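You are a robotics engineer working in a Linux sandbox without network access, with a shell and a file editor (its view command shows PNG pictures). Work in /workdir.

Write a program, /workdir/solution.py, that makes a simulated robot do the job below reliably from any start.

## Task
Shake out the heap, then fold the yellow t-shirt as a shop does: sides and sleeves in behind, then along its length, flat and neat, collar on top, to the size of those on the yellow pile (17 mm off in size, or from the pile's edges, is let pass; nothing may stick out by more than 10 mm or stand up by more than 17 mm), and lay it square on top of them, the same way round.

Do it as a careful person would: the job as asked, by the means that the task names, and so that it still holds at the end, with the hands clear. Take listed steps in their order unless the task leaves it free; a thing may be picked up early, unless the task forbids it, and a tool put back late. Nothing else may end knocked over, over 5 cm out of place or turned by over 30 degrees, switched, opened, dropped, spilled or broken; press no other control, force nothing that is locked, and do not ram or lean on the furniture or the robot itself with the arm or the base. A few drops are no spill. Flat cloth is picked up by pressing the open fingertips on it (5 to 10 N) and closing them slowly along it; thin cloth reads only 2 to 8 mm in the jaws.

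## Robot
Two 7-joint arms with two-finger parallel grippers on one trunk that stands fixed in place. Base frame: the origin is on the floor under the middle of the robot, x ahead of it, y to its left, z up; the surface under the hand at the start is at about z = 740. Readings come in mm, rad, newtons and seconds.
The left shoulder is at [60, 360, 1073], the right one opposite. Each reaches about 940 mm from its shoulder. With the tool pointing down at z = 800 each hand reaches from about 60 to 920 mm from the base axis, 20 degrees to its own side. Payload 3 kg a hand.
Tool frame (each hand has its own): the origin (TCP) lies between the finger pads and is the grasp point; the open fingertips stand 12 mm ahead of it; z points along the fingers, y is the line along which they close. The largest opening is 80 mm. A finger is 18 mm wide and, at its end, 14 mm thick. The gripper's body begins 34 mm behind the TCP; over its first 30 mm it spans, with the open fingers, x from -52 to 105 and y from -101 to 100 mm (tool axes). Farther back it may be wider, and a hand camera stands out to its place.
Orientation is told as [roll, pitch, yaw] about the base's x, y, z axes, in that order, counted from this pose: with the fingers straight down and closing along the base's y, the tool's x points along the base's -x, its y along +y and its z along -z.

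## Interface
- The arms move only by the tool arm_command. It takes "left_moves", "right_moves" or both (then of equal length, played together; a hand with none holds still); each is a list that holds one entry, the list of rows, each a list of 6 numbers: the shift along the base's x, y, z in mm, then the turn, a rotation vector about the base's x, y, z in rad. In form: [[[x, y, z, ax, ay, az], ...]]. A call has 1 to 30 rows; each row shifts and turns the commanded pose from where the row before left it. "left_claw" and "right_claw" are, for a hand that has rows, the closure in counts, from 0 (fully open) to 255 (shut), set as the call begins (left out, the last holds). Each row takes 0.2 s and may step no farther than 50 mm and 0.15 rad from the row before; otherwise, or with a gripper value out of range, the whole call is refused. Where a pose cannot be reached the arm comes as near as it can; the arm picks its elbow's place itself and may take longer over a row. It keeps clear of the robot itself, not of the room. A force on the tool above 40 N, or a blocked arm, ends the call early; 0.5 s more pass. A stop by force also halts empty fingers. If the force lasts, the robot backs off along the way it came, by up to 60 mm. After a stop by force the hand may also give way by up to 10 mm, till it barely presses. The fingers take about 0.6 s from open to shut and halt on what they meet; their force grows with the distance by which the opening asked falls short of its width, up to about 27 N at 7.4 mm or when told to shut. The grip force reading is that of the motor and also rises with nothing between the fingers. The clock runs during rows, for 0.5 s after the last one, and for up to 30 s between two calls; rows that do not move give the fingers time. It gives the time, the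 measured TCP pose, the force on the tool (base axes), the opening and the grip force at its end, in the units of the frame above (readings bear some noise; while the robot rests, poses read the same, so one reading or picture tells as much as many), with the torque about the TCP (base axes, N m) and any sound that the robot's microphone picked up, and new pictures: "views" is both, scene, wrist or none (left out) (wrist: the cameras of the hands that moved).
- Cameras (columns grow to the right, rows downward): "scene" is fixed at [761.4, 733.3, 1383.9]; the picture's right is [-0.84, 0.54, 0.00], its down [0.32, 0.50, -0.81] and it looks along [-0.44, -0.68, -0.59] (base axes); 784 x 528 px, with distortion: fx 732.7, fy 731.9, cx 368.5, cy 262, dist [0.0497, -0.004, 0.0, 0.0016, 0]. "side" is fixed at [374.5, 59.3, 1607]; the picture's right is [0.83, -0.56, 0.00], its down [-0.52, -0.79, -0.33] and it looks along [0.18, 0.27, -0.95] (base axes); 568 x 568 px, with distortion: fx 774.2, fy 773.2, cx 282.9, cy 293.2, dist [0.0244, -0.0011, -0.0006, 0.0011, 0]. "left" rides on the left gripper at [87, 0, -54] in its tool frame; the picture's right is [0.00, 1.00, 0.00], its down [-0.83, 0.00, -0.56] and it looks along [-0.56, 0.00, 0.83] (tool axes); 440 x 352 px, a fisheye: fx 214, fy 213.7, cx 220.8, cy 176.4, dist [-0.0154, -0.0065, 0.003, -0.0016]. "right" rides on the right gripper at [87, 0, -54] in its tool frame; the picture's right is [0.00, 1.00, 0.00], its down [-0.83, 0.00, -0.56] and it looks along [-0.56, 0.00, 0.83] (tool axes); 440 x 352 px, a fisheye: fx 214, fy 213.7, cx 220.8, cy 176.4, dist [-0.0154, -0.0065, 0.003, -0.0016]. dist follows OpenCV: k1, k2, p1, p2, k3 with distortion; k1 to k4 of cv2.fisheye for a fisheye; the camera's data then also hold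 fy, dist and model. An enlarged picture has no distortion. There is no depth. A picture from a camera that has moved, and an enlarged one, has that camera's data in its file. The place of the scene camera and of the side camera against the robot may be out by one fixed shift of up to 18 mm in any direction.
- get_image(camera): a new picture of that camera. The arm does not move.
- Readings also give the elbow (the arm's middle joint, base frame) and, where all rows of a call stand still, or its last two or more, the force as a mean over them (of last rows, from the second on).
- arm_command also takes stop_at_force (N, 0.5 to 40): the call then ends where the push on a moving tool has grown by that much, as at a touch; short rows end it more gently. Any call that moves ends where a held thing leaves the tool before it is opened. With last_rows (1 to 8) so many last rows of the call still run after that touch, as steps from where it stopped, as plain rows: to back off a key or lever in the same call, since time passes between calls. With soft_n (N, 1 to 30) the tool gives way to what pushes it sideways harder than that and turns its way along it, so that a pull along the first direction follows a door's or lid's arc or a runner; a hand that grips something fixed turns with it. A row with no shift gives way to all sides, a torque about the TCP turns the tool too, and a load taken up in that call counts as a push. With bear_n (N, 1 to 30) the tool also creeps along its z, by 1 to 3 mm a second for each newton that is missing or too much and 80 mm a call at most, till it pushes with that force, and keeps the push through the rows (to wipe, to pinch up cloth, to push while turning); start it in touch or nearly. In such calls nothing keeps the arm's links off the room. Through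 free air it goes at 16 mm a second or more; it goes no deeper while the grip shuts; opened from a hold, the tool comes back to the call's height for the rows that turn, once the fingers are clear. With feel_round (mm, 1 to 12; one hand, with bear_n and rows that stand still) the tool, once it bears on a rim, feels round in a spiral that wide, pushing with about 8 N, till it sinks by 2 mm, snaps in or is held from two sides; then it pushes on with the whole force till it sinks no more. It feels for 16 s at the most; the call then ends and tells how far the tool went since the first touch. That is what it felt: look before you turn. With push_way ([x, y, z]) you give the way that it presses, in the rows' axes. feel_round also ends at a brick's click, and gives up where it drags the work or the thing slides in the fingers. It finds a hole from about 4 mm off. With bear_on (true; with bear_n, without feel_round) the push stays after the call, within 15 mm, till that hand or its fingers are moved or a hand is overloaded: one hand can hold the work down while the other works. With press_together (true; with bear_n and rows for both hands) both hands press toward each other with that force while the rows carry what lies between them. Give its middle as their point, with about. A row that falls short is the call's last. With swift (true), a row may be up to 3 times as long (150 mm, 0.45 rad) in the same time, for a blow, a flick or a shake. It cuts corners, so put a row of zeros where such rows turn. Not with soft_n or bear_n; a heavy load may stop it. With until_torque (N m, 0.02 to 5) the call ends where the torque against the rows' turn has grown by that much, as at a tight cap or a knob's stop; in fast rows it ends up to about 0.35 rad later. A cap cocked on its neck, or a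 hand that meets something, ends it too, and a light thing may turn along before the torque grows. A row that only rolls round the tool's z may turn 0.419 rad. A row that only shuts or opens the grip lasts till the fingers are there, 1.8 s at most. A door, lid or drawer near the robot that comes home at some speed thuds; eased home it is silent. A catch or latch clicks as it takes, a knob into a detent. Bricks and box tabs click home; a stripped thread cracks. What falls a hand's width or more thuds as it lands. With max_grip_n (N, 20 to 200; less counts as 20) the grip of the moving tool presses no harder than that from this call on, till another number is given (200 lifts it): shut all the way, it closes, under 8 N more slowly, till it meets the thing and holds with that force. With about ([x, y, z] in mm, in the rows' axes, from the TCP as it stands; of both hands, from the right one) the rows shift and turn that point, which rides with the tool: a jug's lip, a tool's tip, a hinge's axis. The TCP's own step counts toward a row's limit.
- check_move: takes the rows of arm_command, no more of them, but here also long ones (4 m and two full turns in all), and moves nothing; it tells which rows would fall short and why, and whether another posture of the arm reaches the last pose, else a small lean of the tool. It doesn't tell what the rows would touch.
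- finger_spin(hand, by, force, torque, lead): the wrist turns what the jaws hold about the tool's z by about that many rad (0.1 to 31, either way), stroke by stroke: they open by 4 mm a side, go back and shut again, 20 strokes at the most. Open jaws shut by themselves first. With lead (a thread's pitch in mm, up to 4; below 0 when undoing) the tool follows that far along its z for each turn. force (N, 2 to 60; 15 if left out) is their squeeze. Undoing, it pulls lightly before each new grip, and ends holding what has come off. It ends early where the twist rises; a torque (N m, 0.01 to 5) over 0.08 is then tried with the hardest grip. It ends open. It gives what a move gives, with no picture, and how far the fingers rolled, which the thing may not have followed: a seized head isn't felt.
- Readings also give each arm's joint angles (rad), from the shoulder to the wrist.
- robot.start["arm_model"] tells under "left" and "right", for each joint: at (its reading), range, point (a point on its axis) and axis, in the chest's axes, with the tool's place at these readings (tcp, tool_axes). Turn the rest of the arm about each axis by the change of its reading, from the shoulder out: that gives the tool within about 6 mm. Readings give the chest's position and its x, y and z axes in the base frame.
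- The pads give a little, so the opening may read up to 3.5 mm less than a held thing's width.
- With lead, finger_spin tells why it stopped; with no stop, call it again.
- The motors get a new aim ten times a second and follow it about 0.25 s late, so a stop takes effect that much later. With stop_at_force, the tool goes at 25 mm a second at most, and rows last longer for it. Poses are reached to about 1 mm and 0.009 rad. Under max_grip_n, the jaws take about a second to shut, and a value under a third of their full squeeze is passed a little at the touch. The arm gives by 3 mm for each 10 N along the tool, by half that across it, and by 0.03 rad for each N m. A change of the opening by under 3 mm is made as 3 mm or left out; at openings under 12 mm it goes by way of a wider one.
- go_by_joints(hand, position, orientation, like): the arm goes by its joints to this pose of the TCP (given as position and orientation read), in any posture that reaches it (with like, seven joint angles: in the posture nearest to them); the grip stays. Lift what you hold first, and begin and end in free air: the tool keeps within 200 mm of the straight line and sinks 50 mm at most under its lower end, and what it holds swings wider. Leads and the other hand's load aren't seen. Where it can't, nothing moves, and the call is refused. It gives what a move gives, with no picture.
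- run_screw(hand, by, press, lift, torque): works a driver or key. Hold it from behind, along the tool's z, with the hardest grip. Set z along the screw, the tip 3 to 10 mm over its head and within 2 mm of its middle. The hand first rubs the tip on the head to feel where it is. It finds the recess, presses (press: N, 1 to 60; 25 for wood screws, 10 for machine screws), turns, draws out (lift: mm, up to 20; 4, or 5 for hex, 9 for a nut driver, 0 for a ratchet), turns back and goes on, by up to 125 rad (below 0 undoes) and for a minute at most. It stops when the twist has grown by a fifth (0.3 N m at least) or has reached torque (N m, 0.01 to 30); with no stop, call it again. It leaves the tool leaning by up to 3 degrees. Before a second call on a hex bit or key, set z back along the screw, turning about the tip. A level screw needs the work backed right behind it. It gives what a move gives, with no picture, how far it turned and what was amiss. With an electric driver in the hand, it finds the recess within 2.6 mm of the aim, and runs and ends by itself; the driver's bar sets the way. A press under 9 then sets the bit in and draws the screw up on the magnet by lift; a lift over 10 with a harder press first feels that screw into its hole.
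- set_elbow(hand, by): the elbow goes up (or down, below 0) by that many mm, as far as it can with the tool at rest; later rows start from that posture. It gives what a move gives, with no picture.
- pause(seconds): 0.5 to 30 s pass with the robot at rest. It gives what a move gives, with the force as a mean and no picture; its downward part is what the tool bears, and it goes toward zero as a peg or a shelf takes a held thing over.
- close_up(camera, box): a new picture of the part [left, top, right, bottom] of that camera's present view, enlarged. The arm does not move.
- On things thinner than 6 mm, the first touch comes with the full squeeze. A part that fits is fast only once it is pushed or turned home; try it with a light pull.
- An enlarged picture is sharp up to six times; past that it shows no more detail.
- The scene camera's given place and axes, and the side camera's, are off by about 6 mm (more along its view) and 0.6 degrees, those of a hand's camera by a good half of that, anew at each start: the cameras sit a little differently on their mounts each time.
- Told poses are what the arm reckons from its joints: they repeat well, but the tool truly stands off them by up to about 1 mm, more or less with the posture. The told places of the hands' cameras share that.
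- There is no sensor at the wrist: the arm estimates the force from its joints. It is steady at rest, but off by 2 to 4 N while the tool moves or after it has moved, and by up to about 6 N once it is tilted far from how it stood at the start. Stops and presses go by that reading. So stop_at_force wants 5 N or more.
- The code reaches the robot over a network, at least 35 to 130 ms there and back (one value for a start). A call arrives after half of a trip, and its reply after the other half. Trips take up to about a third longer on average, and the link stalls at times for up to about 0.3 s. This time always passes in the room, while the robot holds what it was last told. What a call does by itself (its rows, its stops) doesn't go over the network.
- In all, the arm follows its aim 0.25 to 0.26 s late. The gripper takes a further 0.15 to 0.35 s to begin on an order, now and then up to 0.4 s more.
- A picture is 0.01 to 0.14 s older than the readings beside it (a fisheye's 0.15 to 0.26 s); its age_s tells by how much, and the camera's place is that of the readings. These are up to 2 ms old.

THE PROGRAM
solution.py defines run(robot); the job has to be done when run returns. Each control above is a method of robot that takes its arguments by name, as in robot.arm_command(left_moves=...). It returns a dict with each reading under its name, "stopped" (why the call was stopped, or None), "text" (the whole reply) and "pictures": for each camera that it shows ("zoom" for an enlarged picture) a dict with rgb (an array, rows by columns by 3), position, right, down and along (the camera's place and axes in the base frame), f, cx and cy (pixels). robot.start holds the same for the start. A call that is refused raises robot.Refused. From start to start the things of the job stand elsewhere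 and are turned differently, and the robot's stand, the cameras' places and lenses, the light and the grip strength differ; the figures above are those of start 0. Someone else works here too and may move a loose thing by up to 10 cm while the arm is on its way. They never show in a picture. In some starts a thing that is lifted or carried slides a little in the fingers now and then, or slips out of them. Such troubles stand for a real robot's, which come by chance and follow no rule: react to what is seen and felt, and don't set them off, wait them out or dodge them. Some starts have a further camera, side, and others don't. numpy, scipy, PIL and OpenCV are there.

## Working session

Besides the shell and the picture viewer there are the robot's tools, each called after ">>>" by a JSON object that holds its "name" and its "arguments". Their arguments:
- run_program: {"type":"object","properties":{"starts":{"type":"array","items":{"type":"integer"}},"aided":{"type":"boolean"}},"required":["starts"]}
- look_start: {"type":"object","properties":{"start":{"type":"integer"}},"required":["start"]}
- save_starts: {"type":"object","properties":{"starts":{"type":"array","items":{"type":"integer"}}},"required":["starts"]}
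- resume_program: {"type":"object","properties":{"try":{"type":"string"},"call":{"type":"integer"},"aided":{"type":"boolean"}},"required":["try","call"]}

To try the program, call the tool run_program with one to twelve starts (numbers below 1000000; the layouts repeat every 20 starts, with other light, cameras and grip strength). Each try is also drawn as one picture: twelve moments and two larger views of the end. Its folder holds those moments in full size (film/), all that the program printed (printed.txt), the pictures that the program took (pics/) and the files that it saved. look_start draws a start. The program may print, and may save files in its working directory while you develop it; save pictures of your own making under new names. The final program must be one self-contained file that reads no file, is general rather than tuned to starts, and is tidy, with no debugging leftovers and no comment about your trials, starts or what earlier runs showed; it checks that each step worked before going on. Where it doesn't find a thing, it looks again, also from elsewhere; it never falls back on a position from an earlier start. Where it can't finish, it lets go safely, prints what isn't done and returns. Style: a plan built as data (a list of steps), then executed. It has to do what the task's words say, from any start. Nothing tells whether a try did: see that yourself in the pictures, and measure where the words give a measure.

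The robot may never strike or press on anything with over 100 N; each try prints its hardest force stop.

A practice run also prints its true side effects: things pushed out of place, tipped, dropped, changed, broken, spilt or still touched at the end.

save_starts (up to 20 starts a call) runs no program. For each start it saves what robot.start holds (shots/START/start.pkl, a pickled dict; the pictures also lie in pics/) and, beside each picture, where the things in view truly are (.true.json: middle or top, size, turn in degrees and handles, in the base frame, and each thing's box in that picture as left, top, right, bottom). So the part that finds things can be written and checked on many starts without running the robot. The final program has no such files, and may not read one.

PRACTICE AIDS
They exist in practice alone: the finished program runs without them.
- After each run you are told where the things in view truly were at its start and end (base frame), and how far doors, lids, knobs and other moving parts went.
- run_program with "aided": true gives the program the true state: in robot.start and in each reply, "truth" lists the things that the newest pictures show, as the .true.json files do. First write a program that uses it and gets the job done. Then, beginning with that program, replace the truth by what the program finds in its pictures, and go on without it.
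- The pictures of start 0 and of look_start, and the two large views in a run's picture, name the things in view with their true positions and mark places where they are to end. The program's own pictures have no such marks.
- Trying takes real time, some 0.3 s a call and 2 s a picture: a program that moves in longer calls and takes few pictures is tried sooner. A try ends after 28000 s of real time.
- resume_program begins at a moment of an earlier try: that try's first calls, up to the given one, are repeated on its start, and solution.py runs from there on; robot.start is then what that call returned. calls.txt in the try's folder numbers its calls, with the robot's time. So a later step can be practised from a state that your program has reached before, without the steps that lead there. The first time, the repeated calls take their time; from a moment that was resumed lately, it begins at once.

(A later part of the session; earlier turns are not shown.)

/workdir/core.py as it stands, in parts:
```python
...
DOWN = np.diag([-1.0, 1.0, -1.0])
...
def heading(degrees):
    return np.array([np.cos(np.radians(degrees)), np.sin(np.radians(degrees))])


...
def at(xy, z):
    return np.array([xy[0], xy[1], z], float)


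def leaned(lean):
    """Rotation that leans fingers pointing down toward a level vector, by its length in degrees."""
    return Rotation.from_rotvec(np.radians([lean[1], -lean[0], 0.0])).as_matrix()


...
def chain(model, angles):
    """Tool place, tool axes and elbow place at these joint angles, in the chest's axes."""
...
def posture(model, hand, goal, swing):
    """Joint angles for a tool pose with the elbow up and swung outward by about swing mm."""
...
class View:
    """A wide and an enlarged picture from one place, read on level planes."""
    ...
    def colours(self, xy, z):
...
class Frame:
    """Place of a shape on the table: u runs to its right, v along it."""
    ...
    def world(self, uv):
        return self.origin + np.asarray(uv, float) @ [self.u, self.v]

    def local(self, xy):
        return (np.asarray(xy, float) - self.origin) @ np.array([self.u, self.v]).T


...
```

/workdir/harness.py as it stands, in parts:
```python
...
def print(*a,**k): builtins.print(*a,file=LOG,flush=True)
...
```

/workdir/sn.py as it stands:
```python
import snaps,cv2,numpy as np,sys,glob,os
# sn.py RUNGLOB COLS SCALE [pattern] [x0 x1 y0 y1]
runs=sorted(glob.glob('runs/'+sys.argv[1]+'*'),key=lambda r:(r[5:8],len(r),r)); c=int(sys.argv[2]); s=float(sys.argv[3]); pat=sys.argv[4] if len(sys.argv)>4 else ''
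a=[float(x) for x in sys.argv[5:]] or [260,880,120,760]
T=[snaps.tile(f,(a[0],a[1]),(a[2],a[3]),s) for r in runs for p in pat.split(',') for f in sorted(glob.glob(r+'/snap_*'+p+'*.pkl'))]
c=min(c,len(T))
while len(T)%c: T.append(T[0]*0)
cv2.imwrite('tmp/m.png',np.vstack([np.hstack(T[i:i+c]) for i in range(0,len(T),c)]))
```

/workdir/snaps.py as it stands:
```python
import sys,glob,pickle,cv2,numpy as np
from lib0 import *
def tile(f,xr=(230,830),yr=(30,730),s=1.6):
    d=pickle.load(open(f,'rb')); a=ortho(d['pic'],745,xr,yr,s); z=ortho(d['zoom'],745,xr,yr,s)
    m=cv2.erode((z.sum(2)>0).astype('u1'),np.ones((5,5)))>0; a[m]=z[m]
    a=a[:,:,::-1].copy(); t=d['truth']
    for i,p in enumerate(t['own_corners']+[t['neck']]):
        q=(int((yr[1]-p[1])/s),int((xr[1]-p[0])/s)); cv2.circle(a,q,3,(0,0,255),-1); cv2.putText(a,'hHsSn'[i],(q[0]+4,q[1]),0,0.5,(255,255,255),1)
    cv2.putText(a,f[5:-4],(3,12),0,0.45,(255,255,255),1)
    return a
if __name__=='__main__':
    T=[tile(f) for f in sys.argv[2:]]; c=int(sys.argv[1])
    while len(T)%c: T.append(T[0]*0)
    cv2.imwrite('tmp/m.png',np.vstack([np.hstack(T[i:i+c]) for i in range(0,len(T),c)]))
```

View /workdir/tmp/m16.png

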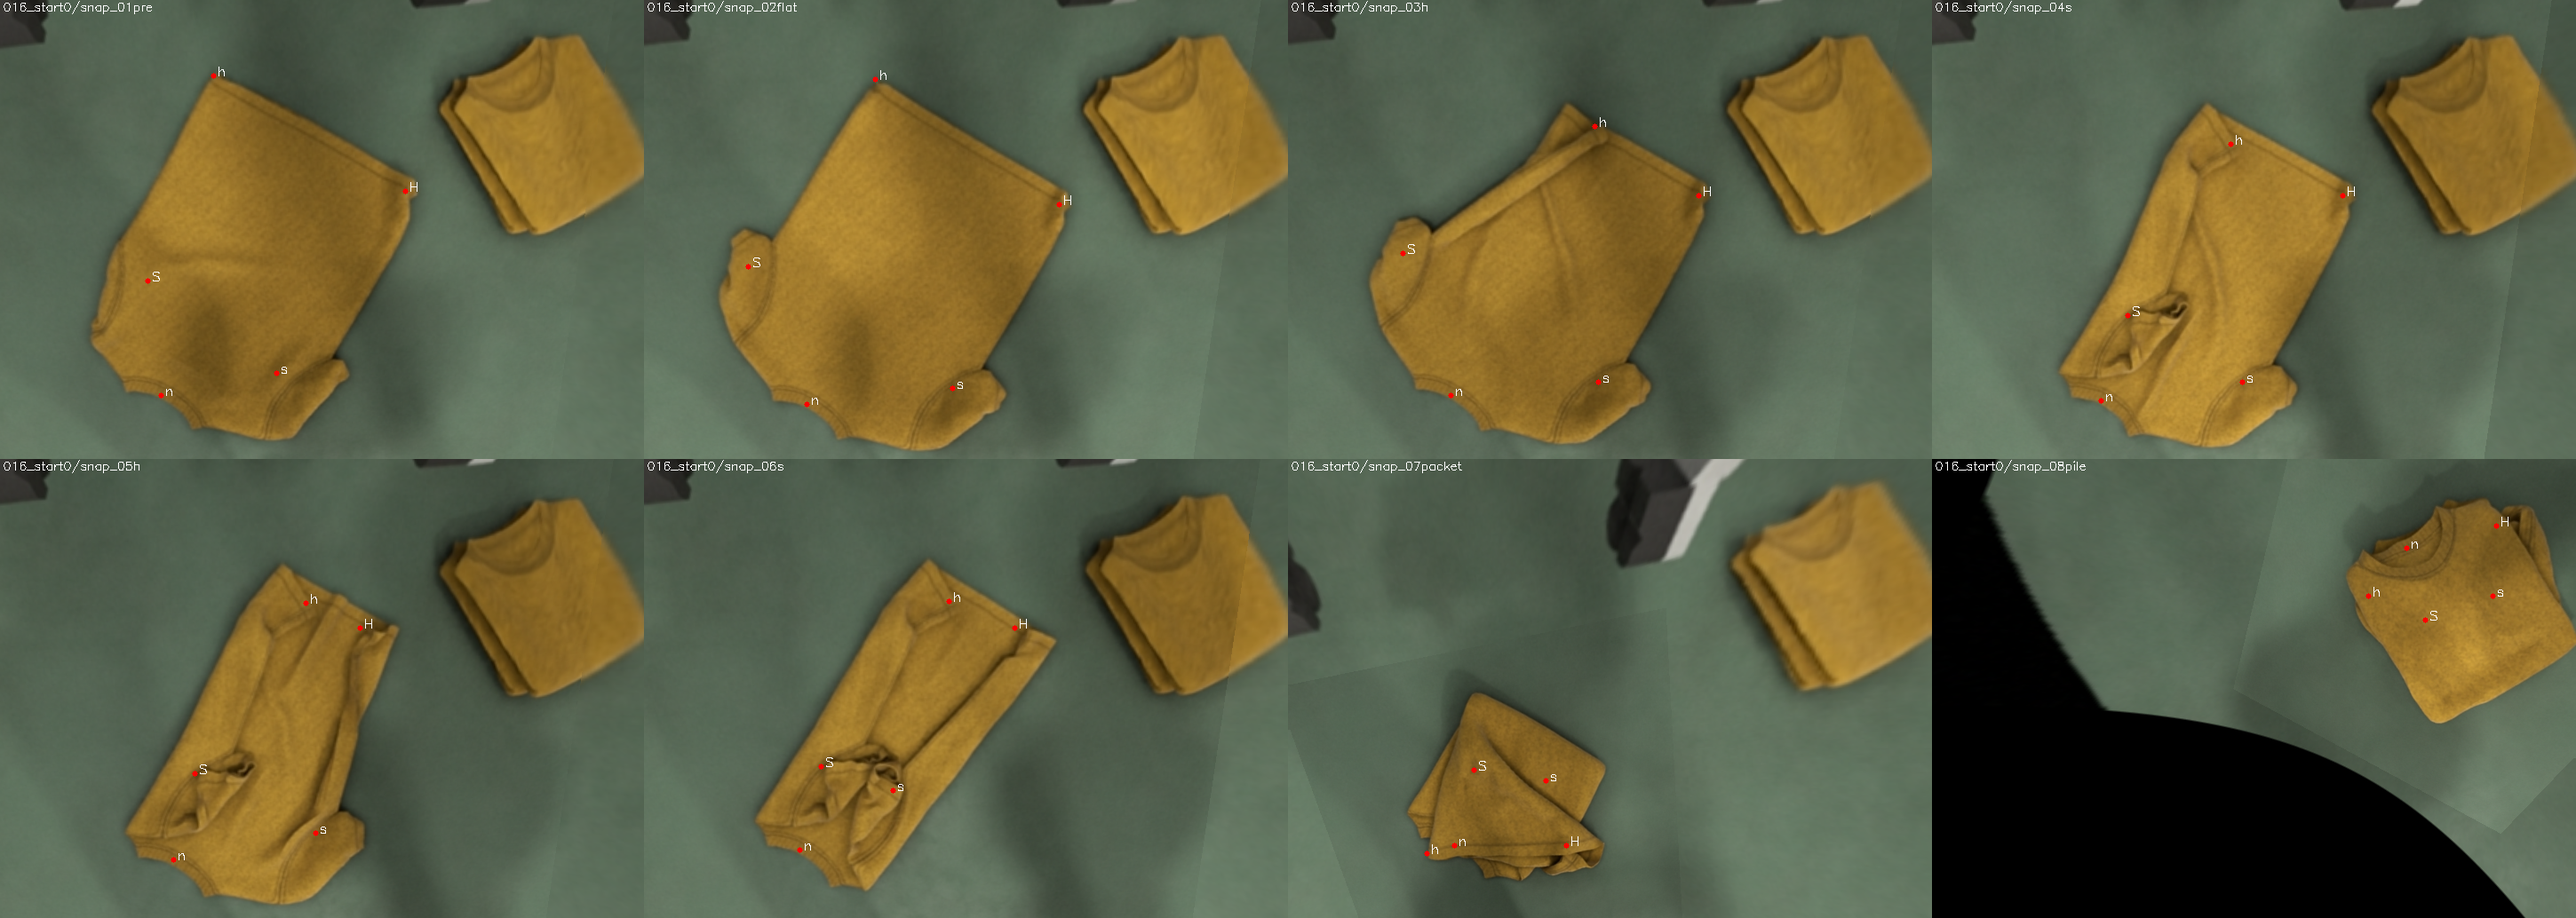

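```bash
cd /workdir; grep -h stretch runs/006_*/printed.txt runs/006_*/log.txt 2>/dev/null | head -30; ls shots/0 shots/0/pics; python3 - <<'E'
import json,glob,pickle,numpy as np
from core import *
for s in range(20):
    f=glob.glob(f'shots/{s}/pics/*scene*.true.json')[0]; T=json.load(open(f)); T=T if isinstance(T,list) else T['things']
    P=[o for o in T if o['name'].startswith('folded')]; h=[o for o in T if o['name']=='yellow t-shirt'][0]
    pts=np.vstack([Frame(o['centre'][:2],heading(o['yaw']+90)).world([[94,114],[-94,114],[94,-114],[-94,-114]]) for o in P])
    st=pickle.load(open(f'shots/{s}/start.pkl','rb'))
    print(s,[(o['centre'],o['yaw']+90) for o in P],'ymax at',pts[np.argmax(pts[:,1])].round(),'xmin',pts[:,0].min().round(),'heap',h['centre'],list(st['pictures']),np.round(st['pictures']['scene']['position']))
print(st['arm_model']['left']['range'])
m=st['arm_model']['left']
for r in(180,200,220,240,260,280,300):
  o=[]
  for ln in(0,10,20):
    g=(at([60+r,360],754),leaned([-ln,0])@DOWN); q=posture(m,'left',g,0); p,ax,e=chain(m,q); o.append((round(float(np.linalg.norm(p+[0,0,1073]-g[0]))),q[[1,3,5]].round(2).tolist()))
  print(r,o)
E
```

```text
stretch 387.4408987042479 452.8010821541839
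stretch 271.79494298909344 306.70145092581487
stretch 423.7860514965791 493.80126569299114
stretch 315.8165517296731 383.50032594510265
stretch 276.41727958112943 316.0013449338467
stretch 418.499083611313 487.10059535993173
stretch 265.70040081735806 394.3770150503196
stretch 387.09165752209145 456.80087565590327
stretch 282.94986506144454 401.10818989394875
stretch 410.8215024274363 481.00270269510963
stretch 424.52431073305337 492.9013897322668
stretch 420.2877757279355 490.90040741478305
stretch 285.6201001538342 301.2163508178134
stretch 358.58407274235174 417.80483482123566
stretch 279.4282211284327 413.5863875903075
stretch 195.93695253427134 263.90558917916087
stretch 254.8342574790343 334.10360668511197
stretch 410.10511207737346 452.71996863403314
stretch 252.30241556168593 401.6992158319456
stretch 365.3640040241565 434.90056334753126
stretch 327.2863950489321 407.7885481471984
stretch 408.9354014134875 479.1002609057941
stretch 435.86264247762625 504.300495736421
stretch 292.87054175620244 321.6027984952868
stretch 392.9084231987491 457.8018894674857
stretch 375.21765296236447 444.8082395819575
shots/0:
pics
start.pkl

shots/0/pics:
000_left.json
000_left.png
000_left.true.json
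000_right.json
000_right.png
000_right.true.json
000_scene.json
000_scene.png
000_scene.true.json
000_side.json
000_side.png
000_side.true.json
0 [([695.0, 14.0, 771.0], 30.0)] ymax at [747. 152.] xmin 549.0 heap [595.0, 261.0, 767.0] ['scene', 'right', 'left', 'side'] [ 761.  733. 1384.]
1 [([657.0, -64.0, 771.0], -3.0), ([667.0, -64.0, 750.0], -6.0)] ymax at [563.  41.] xmin 538.0 heap [599.0, 285.0, 767.0] ['scene', 'right', 'left', 'side'] [ 878.  501. 1511.]
2 [([620.0, 41.0, 771.0], -9.0), ([630.0, 37.0, 750.0], -11.0)] ymax at [522. 152.] xmin 493.0 heap [601.0, 281.0, 767.0] ['scene', 'right', 'left', 'side'] [ 839.  705. 1269.]
3 [([568.0, -47.0, 771.0], 7.0), ([580.0, -38.0, 750.0], 4.0)] ymax at [687.  64.] xmin 443.0 heap [596.0, 288.0, 767.0] ['scene', 'right', 'left', 'side'] [ 828.  548. 1415.]
4 [([569.0, -55.0, 771.0], 13.0), ([579.0, -43.0, 750.0], 11.0)] ymax at [673.  71.] xmin 437.0 heap [586.0, 258.0, 767.0] ['scene', 'right', 'left', 'side'] [ 892.   34. 1488.]
5 [([593.0, -59.0, 771.0], 0.0), ([603.0, -56.0, 750.0], -3.0)] ymax at [494.  44.] xmin 479.0 heap [593.0, 267.0, 768.0] ['scene', 'right', 'left', 'side'] [  89.  672. 1289.]
6 [([712.0, -33.0, 771.0], -15.0), ([721.0, -33.0, 750.0], -17.0)] ymax at [639.  90.] xmin 578.0 heap [582.0, 265.0, 768.0] ['scene', 'right', 'left', 'side'] [ 892. -133. 1383.]
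7 [([689.0, -18.0, 771.0], -10.0), ([699.0, -21.0, 750.0], -13.0)] ymax at [609.  96.] xmin 560.0 heap [575.0, 272.0, 768.0] ['scene', 'right', 'left', 'side'] [ 742.  680. 1374.]
8 [([582.0, -11.0, 771.0], -25.0), ([591.0, -6.0, 750.0], -28.0)] ymax at [534. 131.] xmin 439.0 heap [602.0, 277.0, 767.0] ['scene', 'right', 'left', 'side'] [ 872.   -5. 1475.]
9 [([607.0, -16.0, 771.0], 26.0), ([614.0, -10.0, 750.0], 24.0)] ymax at [680. 122.] xmin 463.0 heap [583.0, 286.0, 768.0] ['scene', 'right', 'left', 'side'] [ 918.  405. 1494.]
10 [([737.0, 36.0, 771.0], -3.0), ([747.0, 36.0, 750.0], -6.0)] ymax at [643. 141.] xmin 618.0 heap [577.0, 268.0, 768.0] ['scene', 'right', 'left', 'side'] [ 718.  757. 1332.]
11 [([702.0, -45.0, 771.0], 7.0)] ymax at [804.  62.] xmin 577.0 heap [568.0, 278.0, 767.0] ['scene', 'right', 'left', 'side'] [ 746.  756. 1382.]
12 [([710.0, -38.0, 771.0], 24.0)] ymax at [776.  94.] xmin 568.0 heap [568.0, 277.0, 767.0] ['scene', 'right', 'left', 'side'] [ 8.860e+02 -1.000e+00  1.424e+03]
13 [([648.0, -12.0, 771.0], -12.0), ([658.0, -13.0, 750.0], -15.0)] ymax at [572. 107.] xmin 517.0 heap [597.0, 287.0, 767.0] ['scene', 'right', 'left', 'side'] [ 661.  868. 1288.]
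14 [([633.0, -37.0, 771.0], 7.0), ([644.0, -27.0, 750.0], 4.0)] ymax at [751.  75.] xmin 508.0 heap [575.0, 288.0, 767.0] ['scene', 'right', 'left', 'side'] [ 655.  690. 1342.]
15 [([687.0, -15.0, 771.0], 12.0), ([698.0, -3.0, 750.0], 9.0)] ymax at [796. 108.] xmin 556.0 heap [584.0, 286.0, 768.0] ['scene', 'right', 'left', 'side'] [ 631.  767. 1350.]
16 [([583.0, -14.0, 771.0], -24.0), ([592.0, -10.0, 750.0], -27.0)] ymax at [533. 126.] xmin 441.0 heap [579.0, 266.0, 768.0] ['scene', 'right', 'left', 'side'] [ 877. 1013. 1528.]
17 [([654.0, -49.0, 771.0], 13.0), ([665.0, -37.0, 750.0], 10.0)] ymax at [761.  75.] xmin 522.0 heap [576.0, 269.0, 768.0] ['scene', 'right', 'left', 'side'] [ 844. -166. 1368.]
18 [([691.0, -46.0, 771.0], -5.0), ([701.0, -48.0, 750.0], -8.0)] ymax at [601.  61.] xmin 569.0 heap [579.0, 291.0, 767.0] ['scene', 'right', 'left', 'side'] [ 787.  743. 1256.]
19 [([593.0, -8.0, 771.0], 16.0), ([603.0, 4.0, 750.0], 14.0)] ymax at [691. 123.] xmin 458.0 heap [594.0, 269.0, 768.0] ['scene', 'right', 'left', 'side'] [ 831.  708. 1361.]
[[-2.86234, 2.86234], [-1.72788, 1.72788], [-2.86234, 2.86234], [0.10472, 3.03687], [-2.86234, 2.86234], [-0.57596, 3.12414], [-3.64774, 2.07694]]
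180 [(0, [0.31, 2.92, 0.11]), (0, [0.44, 2.85, -0.24]), (3, [0.7, 2.96, 0.82])]
200 [(0, [0.32, 2.89, 0.1]), (7, [0.48, 2.96, 0.44]), (0, [0.41, 2.96, 0.5])]
220 [(0, [0.32, 2.86, 0.08]), (0, [0.33, 2.96, 0.27]), (0, [0.26, 2.96, 0.37])]
240 [(0, [0.33, 2.84, 0.06]), (0, [0.27, 2.96, 0.17]), (0, [0.22, 2.93, 0.34])]
260 [(0, [0.33, 2.82, 0.04]), (0, [0.24, 2.96, 0.13]), (0, [0.24, 2.87, 0.38])]
280 [(0, [0.33, 2.81, -0.01]), (0, [0.25, 2.92, 0.15]), (0, [0.26, 2.82, 0.41])]
300 [(0, [0.29, 2.95, -0.1]), (0, [0.27, 2.87, 0.19]), (0, [0.29, 2.76, 0.45])]
```

```bash
cd /workdir; python3 sn.py 006 6 0.85 '0' 420 760 100 440; python3 - <<'E'
import pickle
d=pickle.load(open('runs/017_start0/snap_01flat.pkl','rb'))
print({k:(v.shape if k=='rgb' else v) for k,v in d['zoom'].items()}); print({k:(v.shape if k=='rgb' else v) for k,v in d['pic'].items()})
import cv2,numpy as np
e=pickle.load(open('runs/017_start0/snap_07pile.pkl','rb'))
cv2.imwrite('tmp/w.png',np.hstack([d['pic']['rgb'],e['pic']['rgb']])[:,:,::-1])
E
```

```text
{'position': array([ 540.5,  401.2, 1249.8]), 'right': array([-8.87e-02,  9.96e-01,  9.00e-04]), 'down': array([0.9652, 0.0857, 0.2472]), 'along': array([ 0.2462,  0.0227, -0.9689]), 'f': 229.2, 'cx': 221.9, 'cy': 331.7, 'age_s': 0.196, 'rgb': (440, 440, 3)}
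{'position': array([ 540.5,  401.3, 1249.7]), 'right': array([-8.87e-02,  9.96e-01,  8.00e-04]), 'down': array([0.9652, 0.0858, 0.2472]), 'along': array([ 0.2462,  0.0227, -0.9689]), 'f': 214.0, 'cx': 220.8, 'cy': 176.4, 'fy': 213.7, 'dist': array([-0.0154, -0.0065,  0.003 , -0.0016]), 'model': 'fisheye', 'age_s': 0.213, 'rgb': (352, 440, 3)}
```

View /workdir/tmp/m.png

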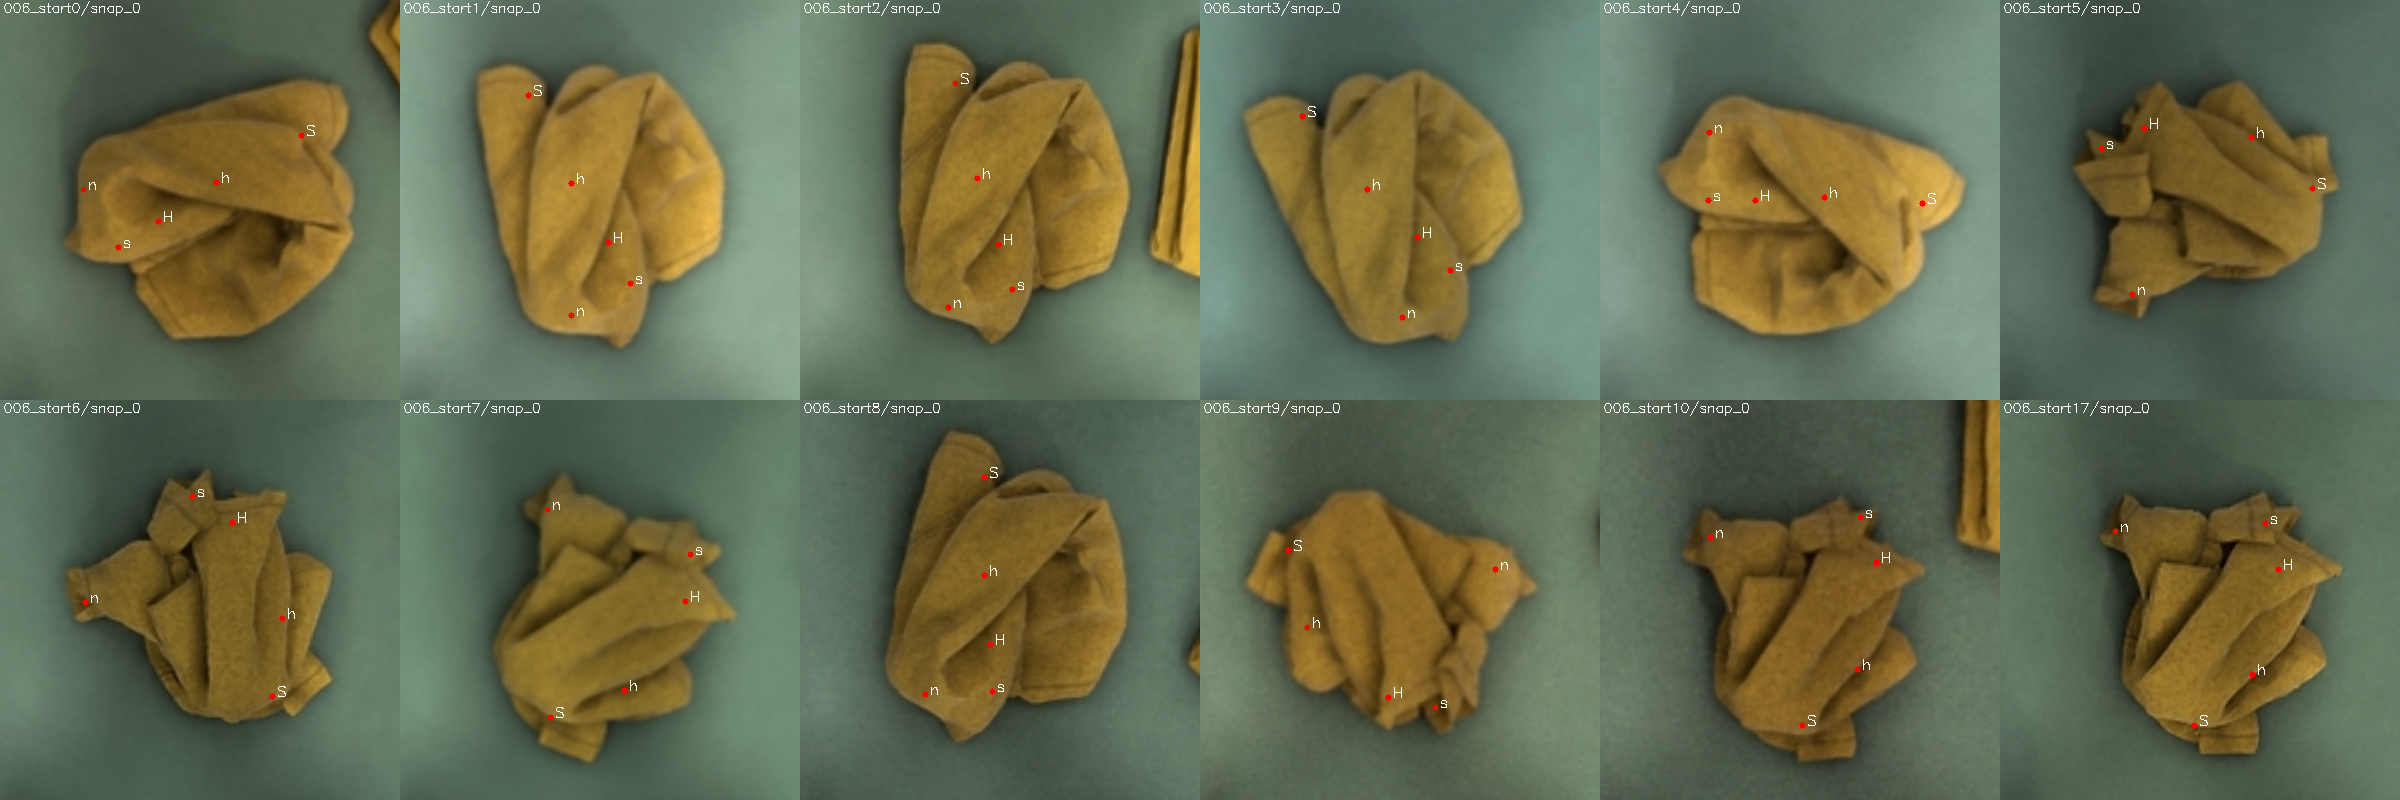

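View /workdir/tmp/w.png

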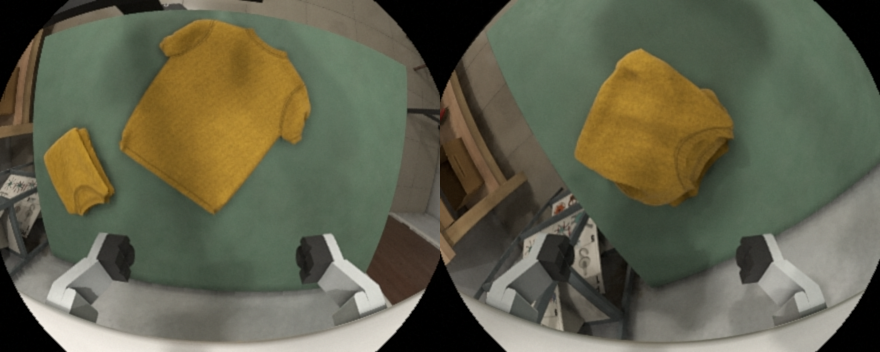

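```bash
cd /workdir; python3 - <<'E'
import pickle,json,glob,cv2,numpy as np
from core import *
T=[]
for s in (0,2,10):
    st=pickle.load(open(f'shots/{s}/start.pkl','rb'))
    f=glob.glob(f'shots/{s}/pics/*scene*.true.json')[0]; tr=json.load(open(f)); tr=tr if isinstance(tr,list) else tr['things']
    o=[o for o in tr if o['name'].startswith('folded')][0]; F=Frame(o['centre'][:2],heading(o['yaw']+90))
    uv=np.stack(np.meshgrid(np.arange(-150,150,.6),np.arange(150,-150,-.6)),-1)
    for cam in('right',):
        im=View(st['pictures'][cam]).colours(F.world(uv),782).astype('u1')[:,:,::-1].copy()
        H=np.array([[94.5,-114.5],[94.5,88],[56,104],[48,114.5],[25,106]]); Pn=np.vstack([H,H[::-1]*[-1,1]])
        cv2.polylines(im,[((Pn*[1,-1]+150)/.6).astype(int)],True,(255,0,0),1); T.append(im)
d=pickle.load(open('runs/017_start0/snap_01flat.pkl','rb')); F=Frame((695,14),heading(30))
im=View(d['pic']).colours(F.world(uv),782).astype('u1')[:,:,::-1].copy(); cv2.polylines(im,[((Pn*[1,-1]+150)/.6).astype(int)],True,(255,0,0),1); T.append(im)
d=pickle.load(open('runs/017_start0/snap_07pile.pkl','rb'))
im=View(d['pic'],d['zoom']).colours(F.world(uv),800).astype('u1')[:,:,::-1].copy(); cv2.polylines(im,[((Pn*[1,-1]+150)/.6).astype(int)],True,(255,0,0),1); T.append(im)
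cv2.imwrite('tmp/w.png',np.hstack(T))
E
```

```text
(no output)
```

View /workdir/tmp/w.png

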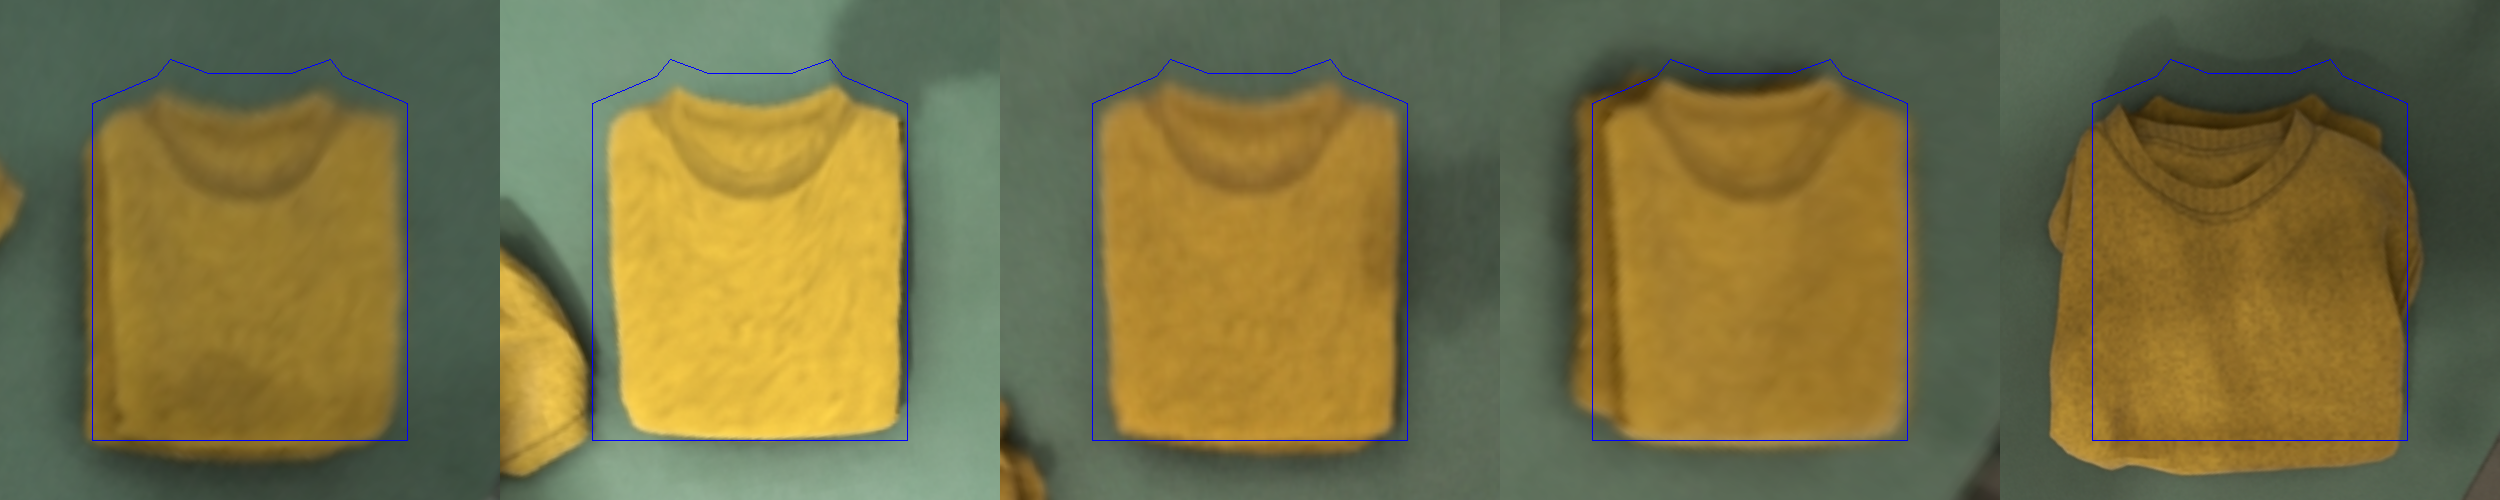

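```bash
cd /workdir; python3 - <<'E'
import pickle,json,glob,cv2,numpy as np
from core import *
uv=np.stack(np.meshgrid(np.arange(-150,150,.6),np.arange(150,-150,-.6)),-1)
T=[]
for z in (776,770,764):
  acc=[]
  for s in range(20):
    st=pickle.load(open(f'shots/{s}/start.pkl','rb'))
    f=glob.glob(f'shots/{s}/pics/*scene*.true.json')[0]; tr=json.load(open(f)); tr=tr if isinstance(tr,list) else tr['things']
    o=[o for o in tr if o['name'].startswith('folded')][0]; F=Frame(o['centre'][:2],heading(o['yaw']+90))
    c=st['pictures']['right']
    im=View(c).colours(F.world(uv),z)
    if z==770: print(s,F.local(c['position'][:2]).round(),c['position'][2].round())
    if (im.sum(2)>0).mean()>.97: acc.append(im/im[200:300,200:300].mean()*110)
  im=np.clip(np.median(acc,0),0,255).astype('u1')[:,:,::-1].copy()
  H=np.array([[94.5,-114.5],[94.5,88],[56,104],[48,114.5],[25,106]]); Pn=np.vstack([H,H[::-1]*[-1,1]])
  cv2.polylines(im,[((Pn*[1,-1]+150)/.6).astype(int)],True,(255,0,0),1); T.append(im); print(len(acc))
d=pickle.load(open('runs/017_start0/snap_01flat.pkl','rb')); F=Frame((695,14),heading(30))
im=View(d['pic']).colours(F.world(uv),770).astype('u1')[:,:,::-1].copy(); cv2.polylines(im,[((Pn*[1,-1]+150)/.6).astype(int)],True,(255,0,0),1); T.append(im)
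d=pickle.load(open('runs/017_start0/snap_07pile.pkl','rb')); print(F.local(d['pic']['position'][:2]))
im=View(d['pic'],d['zoom']).colours(F.world(uv),780).astype('u1')[:,:,::-1].copy(); cv2.polylines(im,[((Pn*[1,-1]+150)/.6).astype(int)],True,(255,0,0),1); T.append(im)
cv2.imwrite('tmp/w.png',np.hstack(T))
E
```

```text
17
0 [-216. -308.] 1154.0
1 [ -84. -159.] 1154.0
2 [  82. -114.] 1063.0
3 [-117. -159.] 1075.0
4 [-74. -29.] 1061.0
5 [-118. -198.] 1088.0
6 [  52. -250.] 1098.0
7 [   9. -372.] 1138.0
8 [ 23. -86.] 1134.0
9 [-19. -38.] 1095.0
10 [  56. -294.] 1145.0
11 [-122. -367.] 1138.0
12 [-224. -325.] 1138.0
13 [  -3. -258.] 1060.0
14 [ -89. -226.] 1082.0
15 [-142. -344.] 1105.0
16 [  47. -267.] 1144.0
17 [-155. -303.] 1159.0
18 [ -63. -376.] 1114.0
19 [ 28. -35.] 1066.0
17
17
[-75.3436441 -48.2990196]
```

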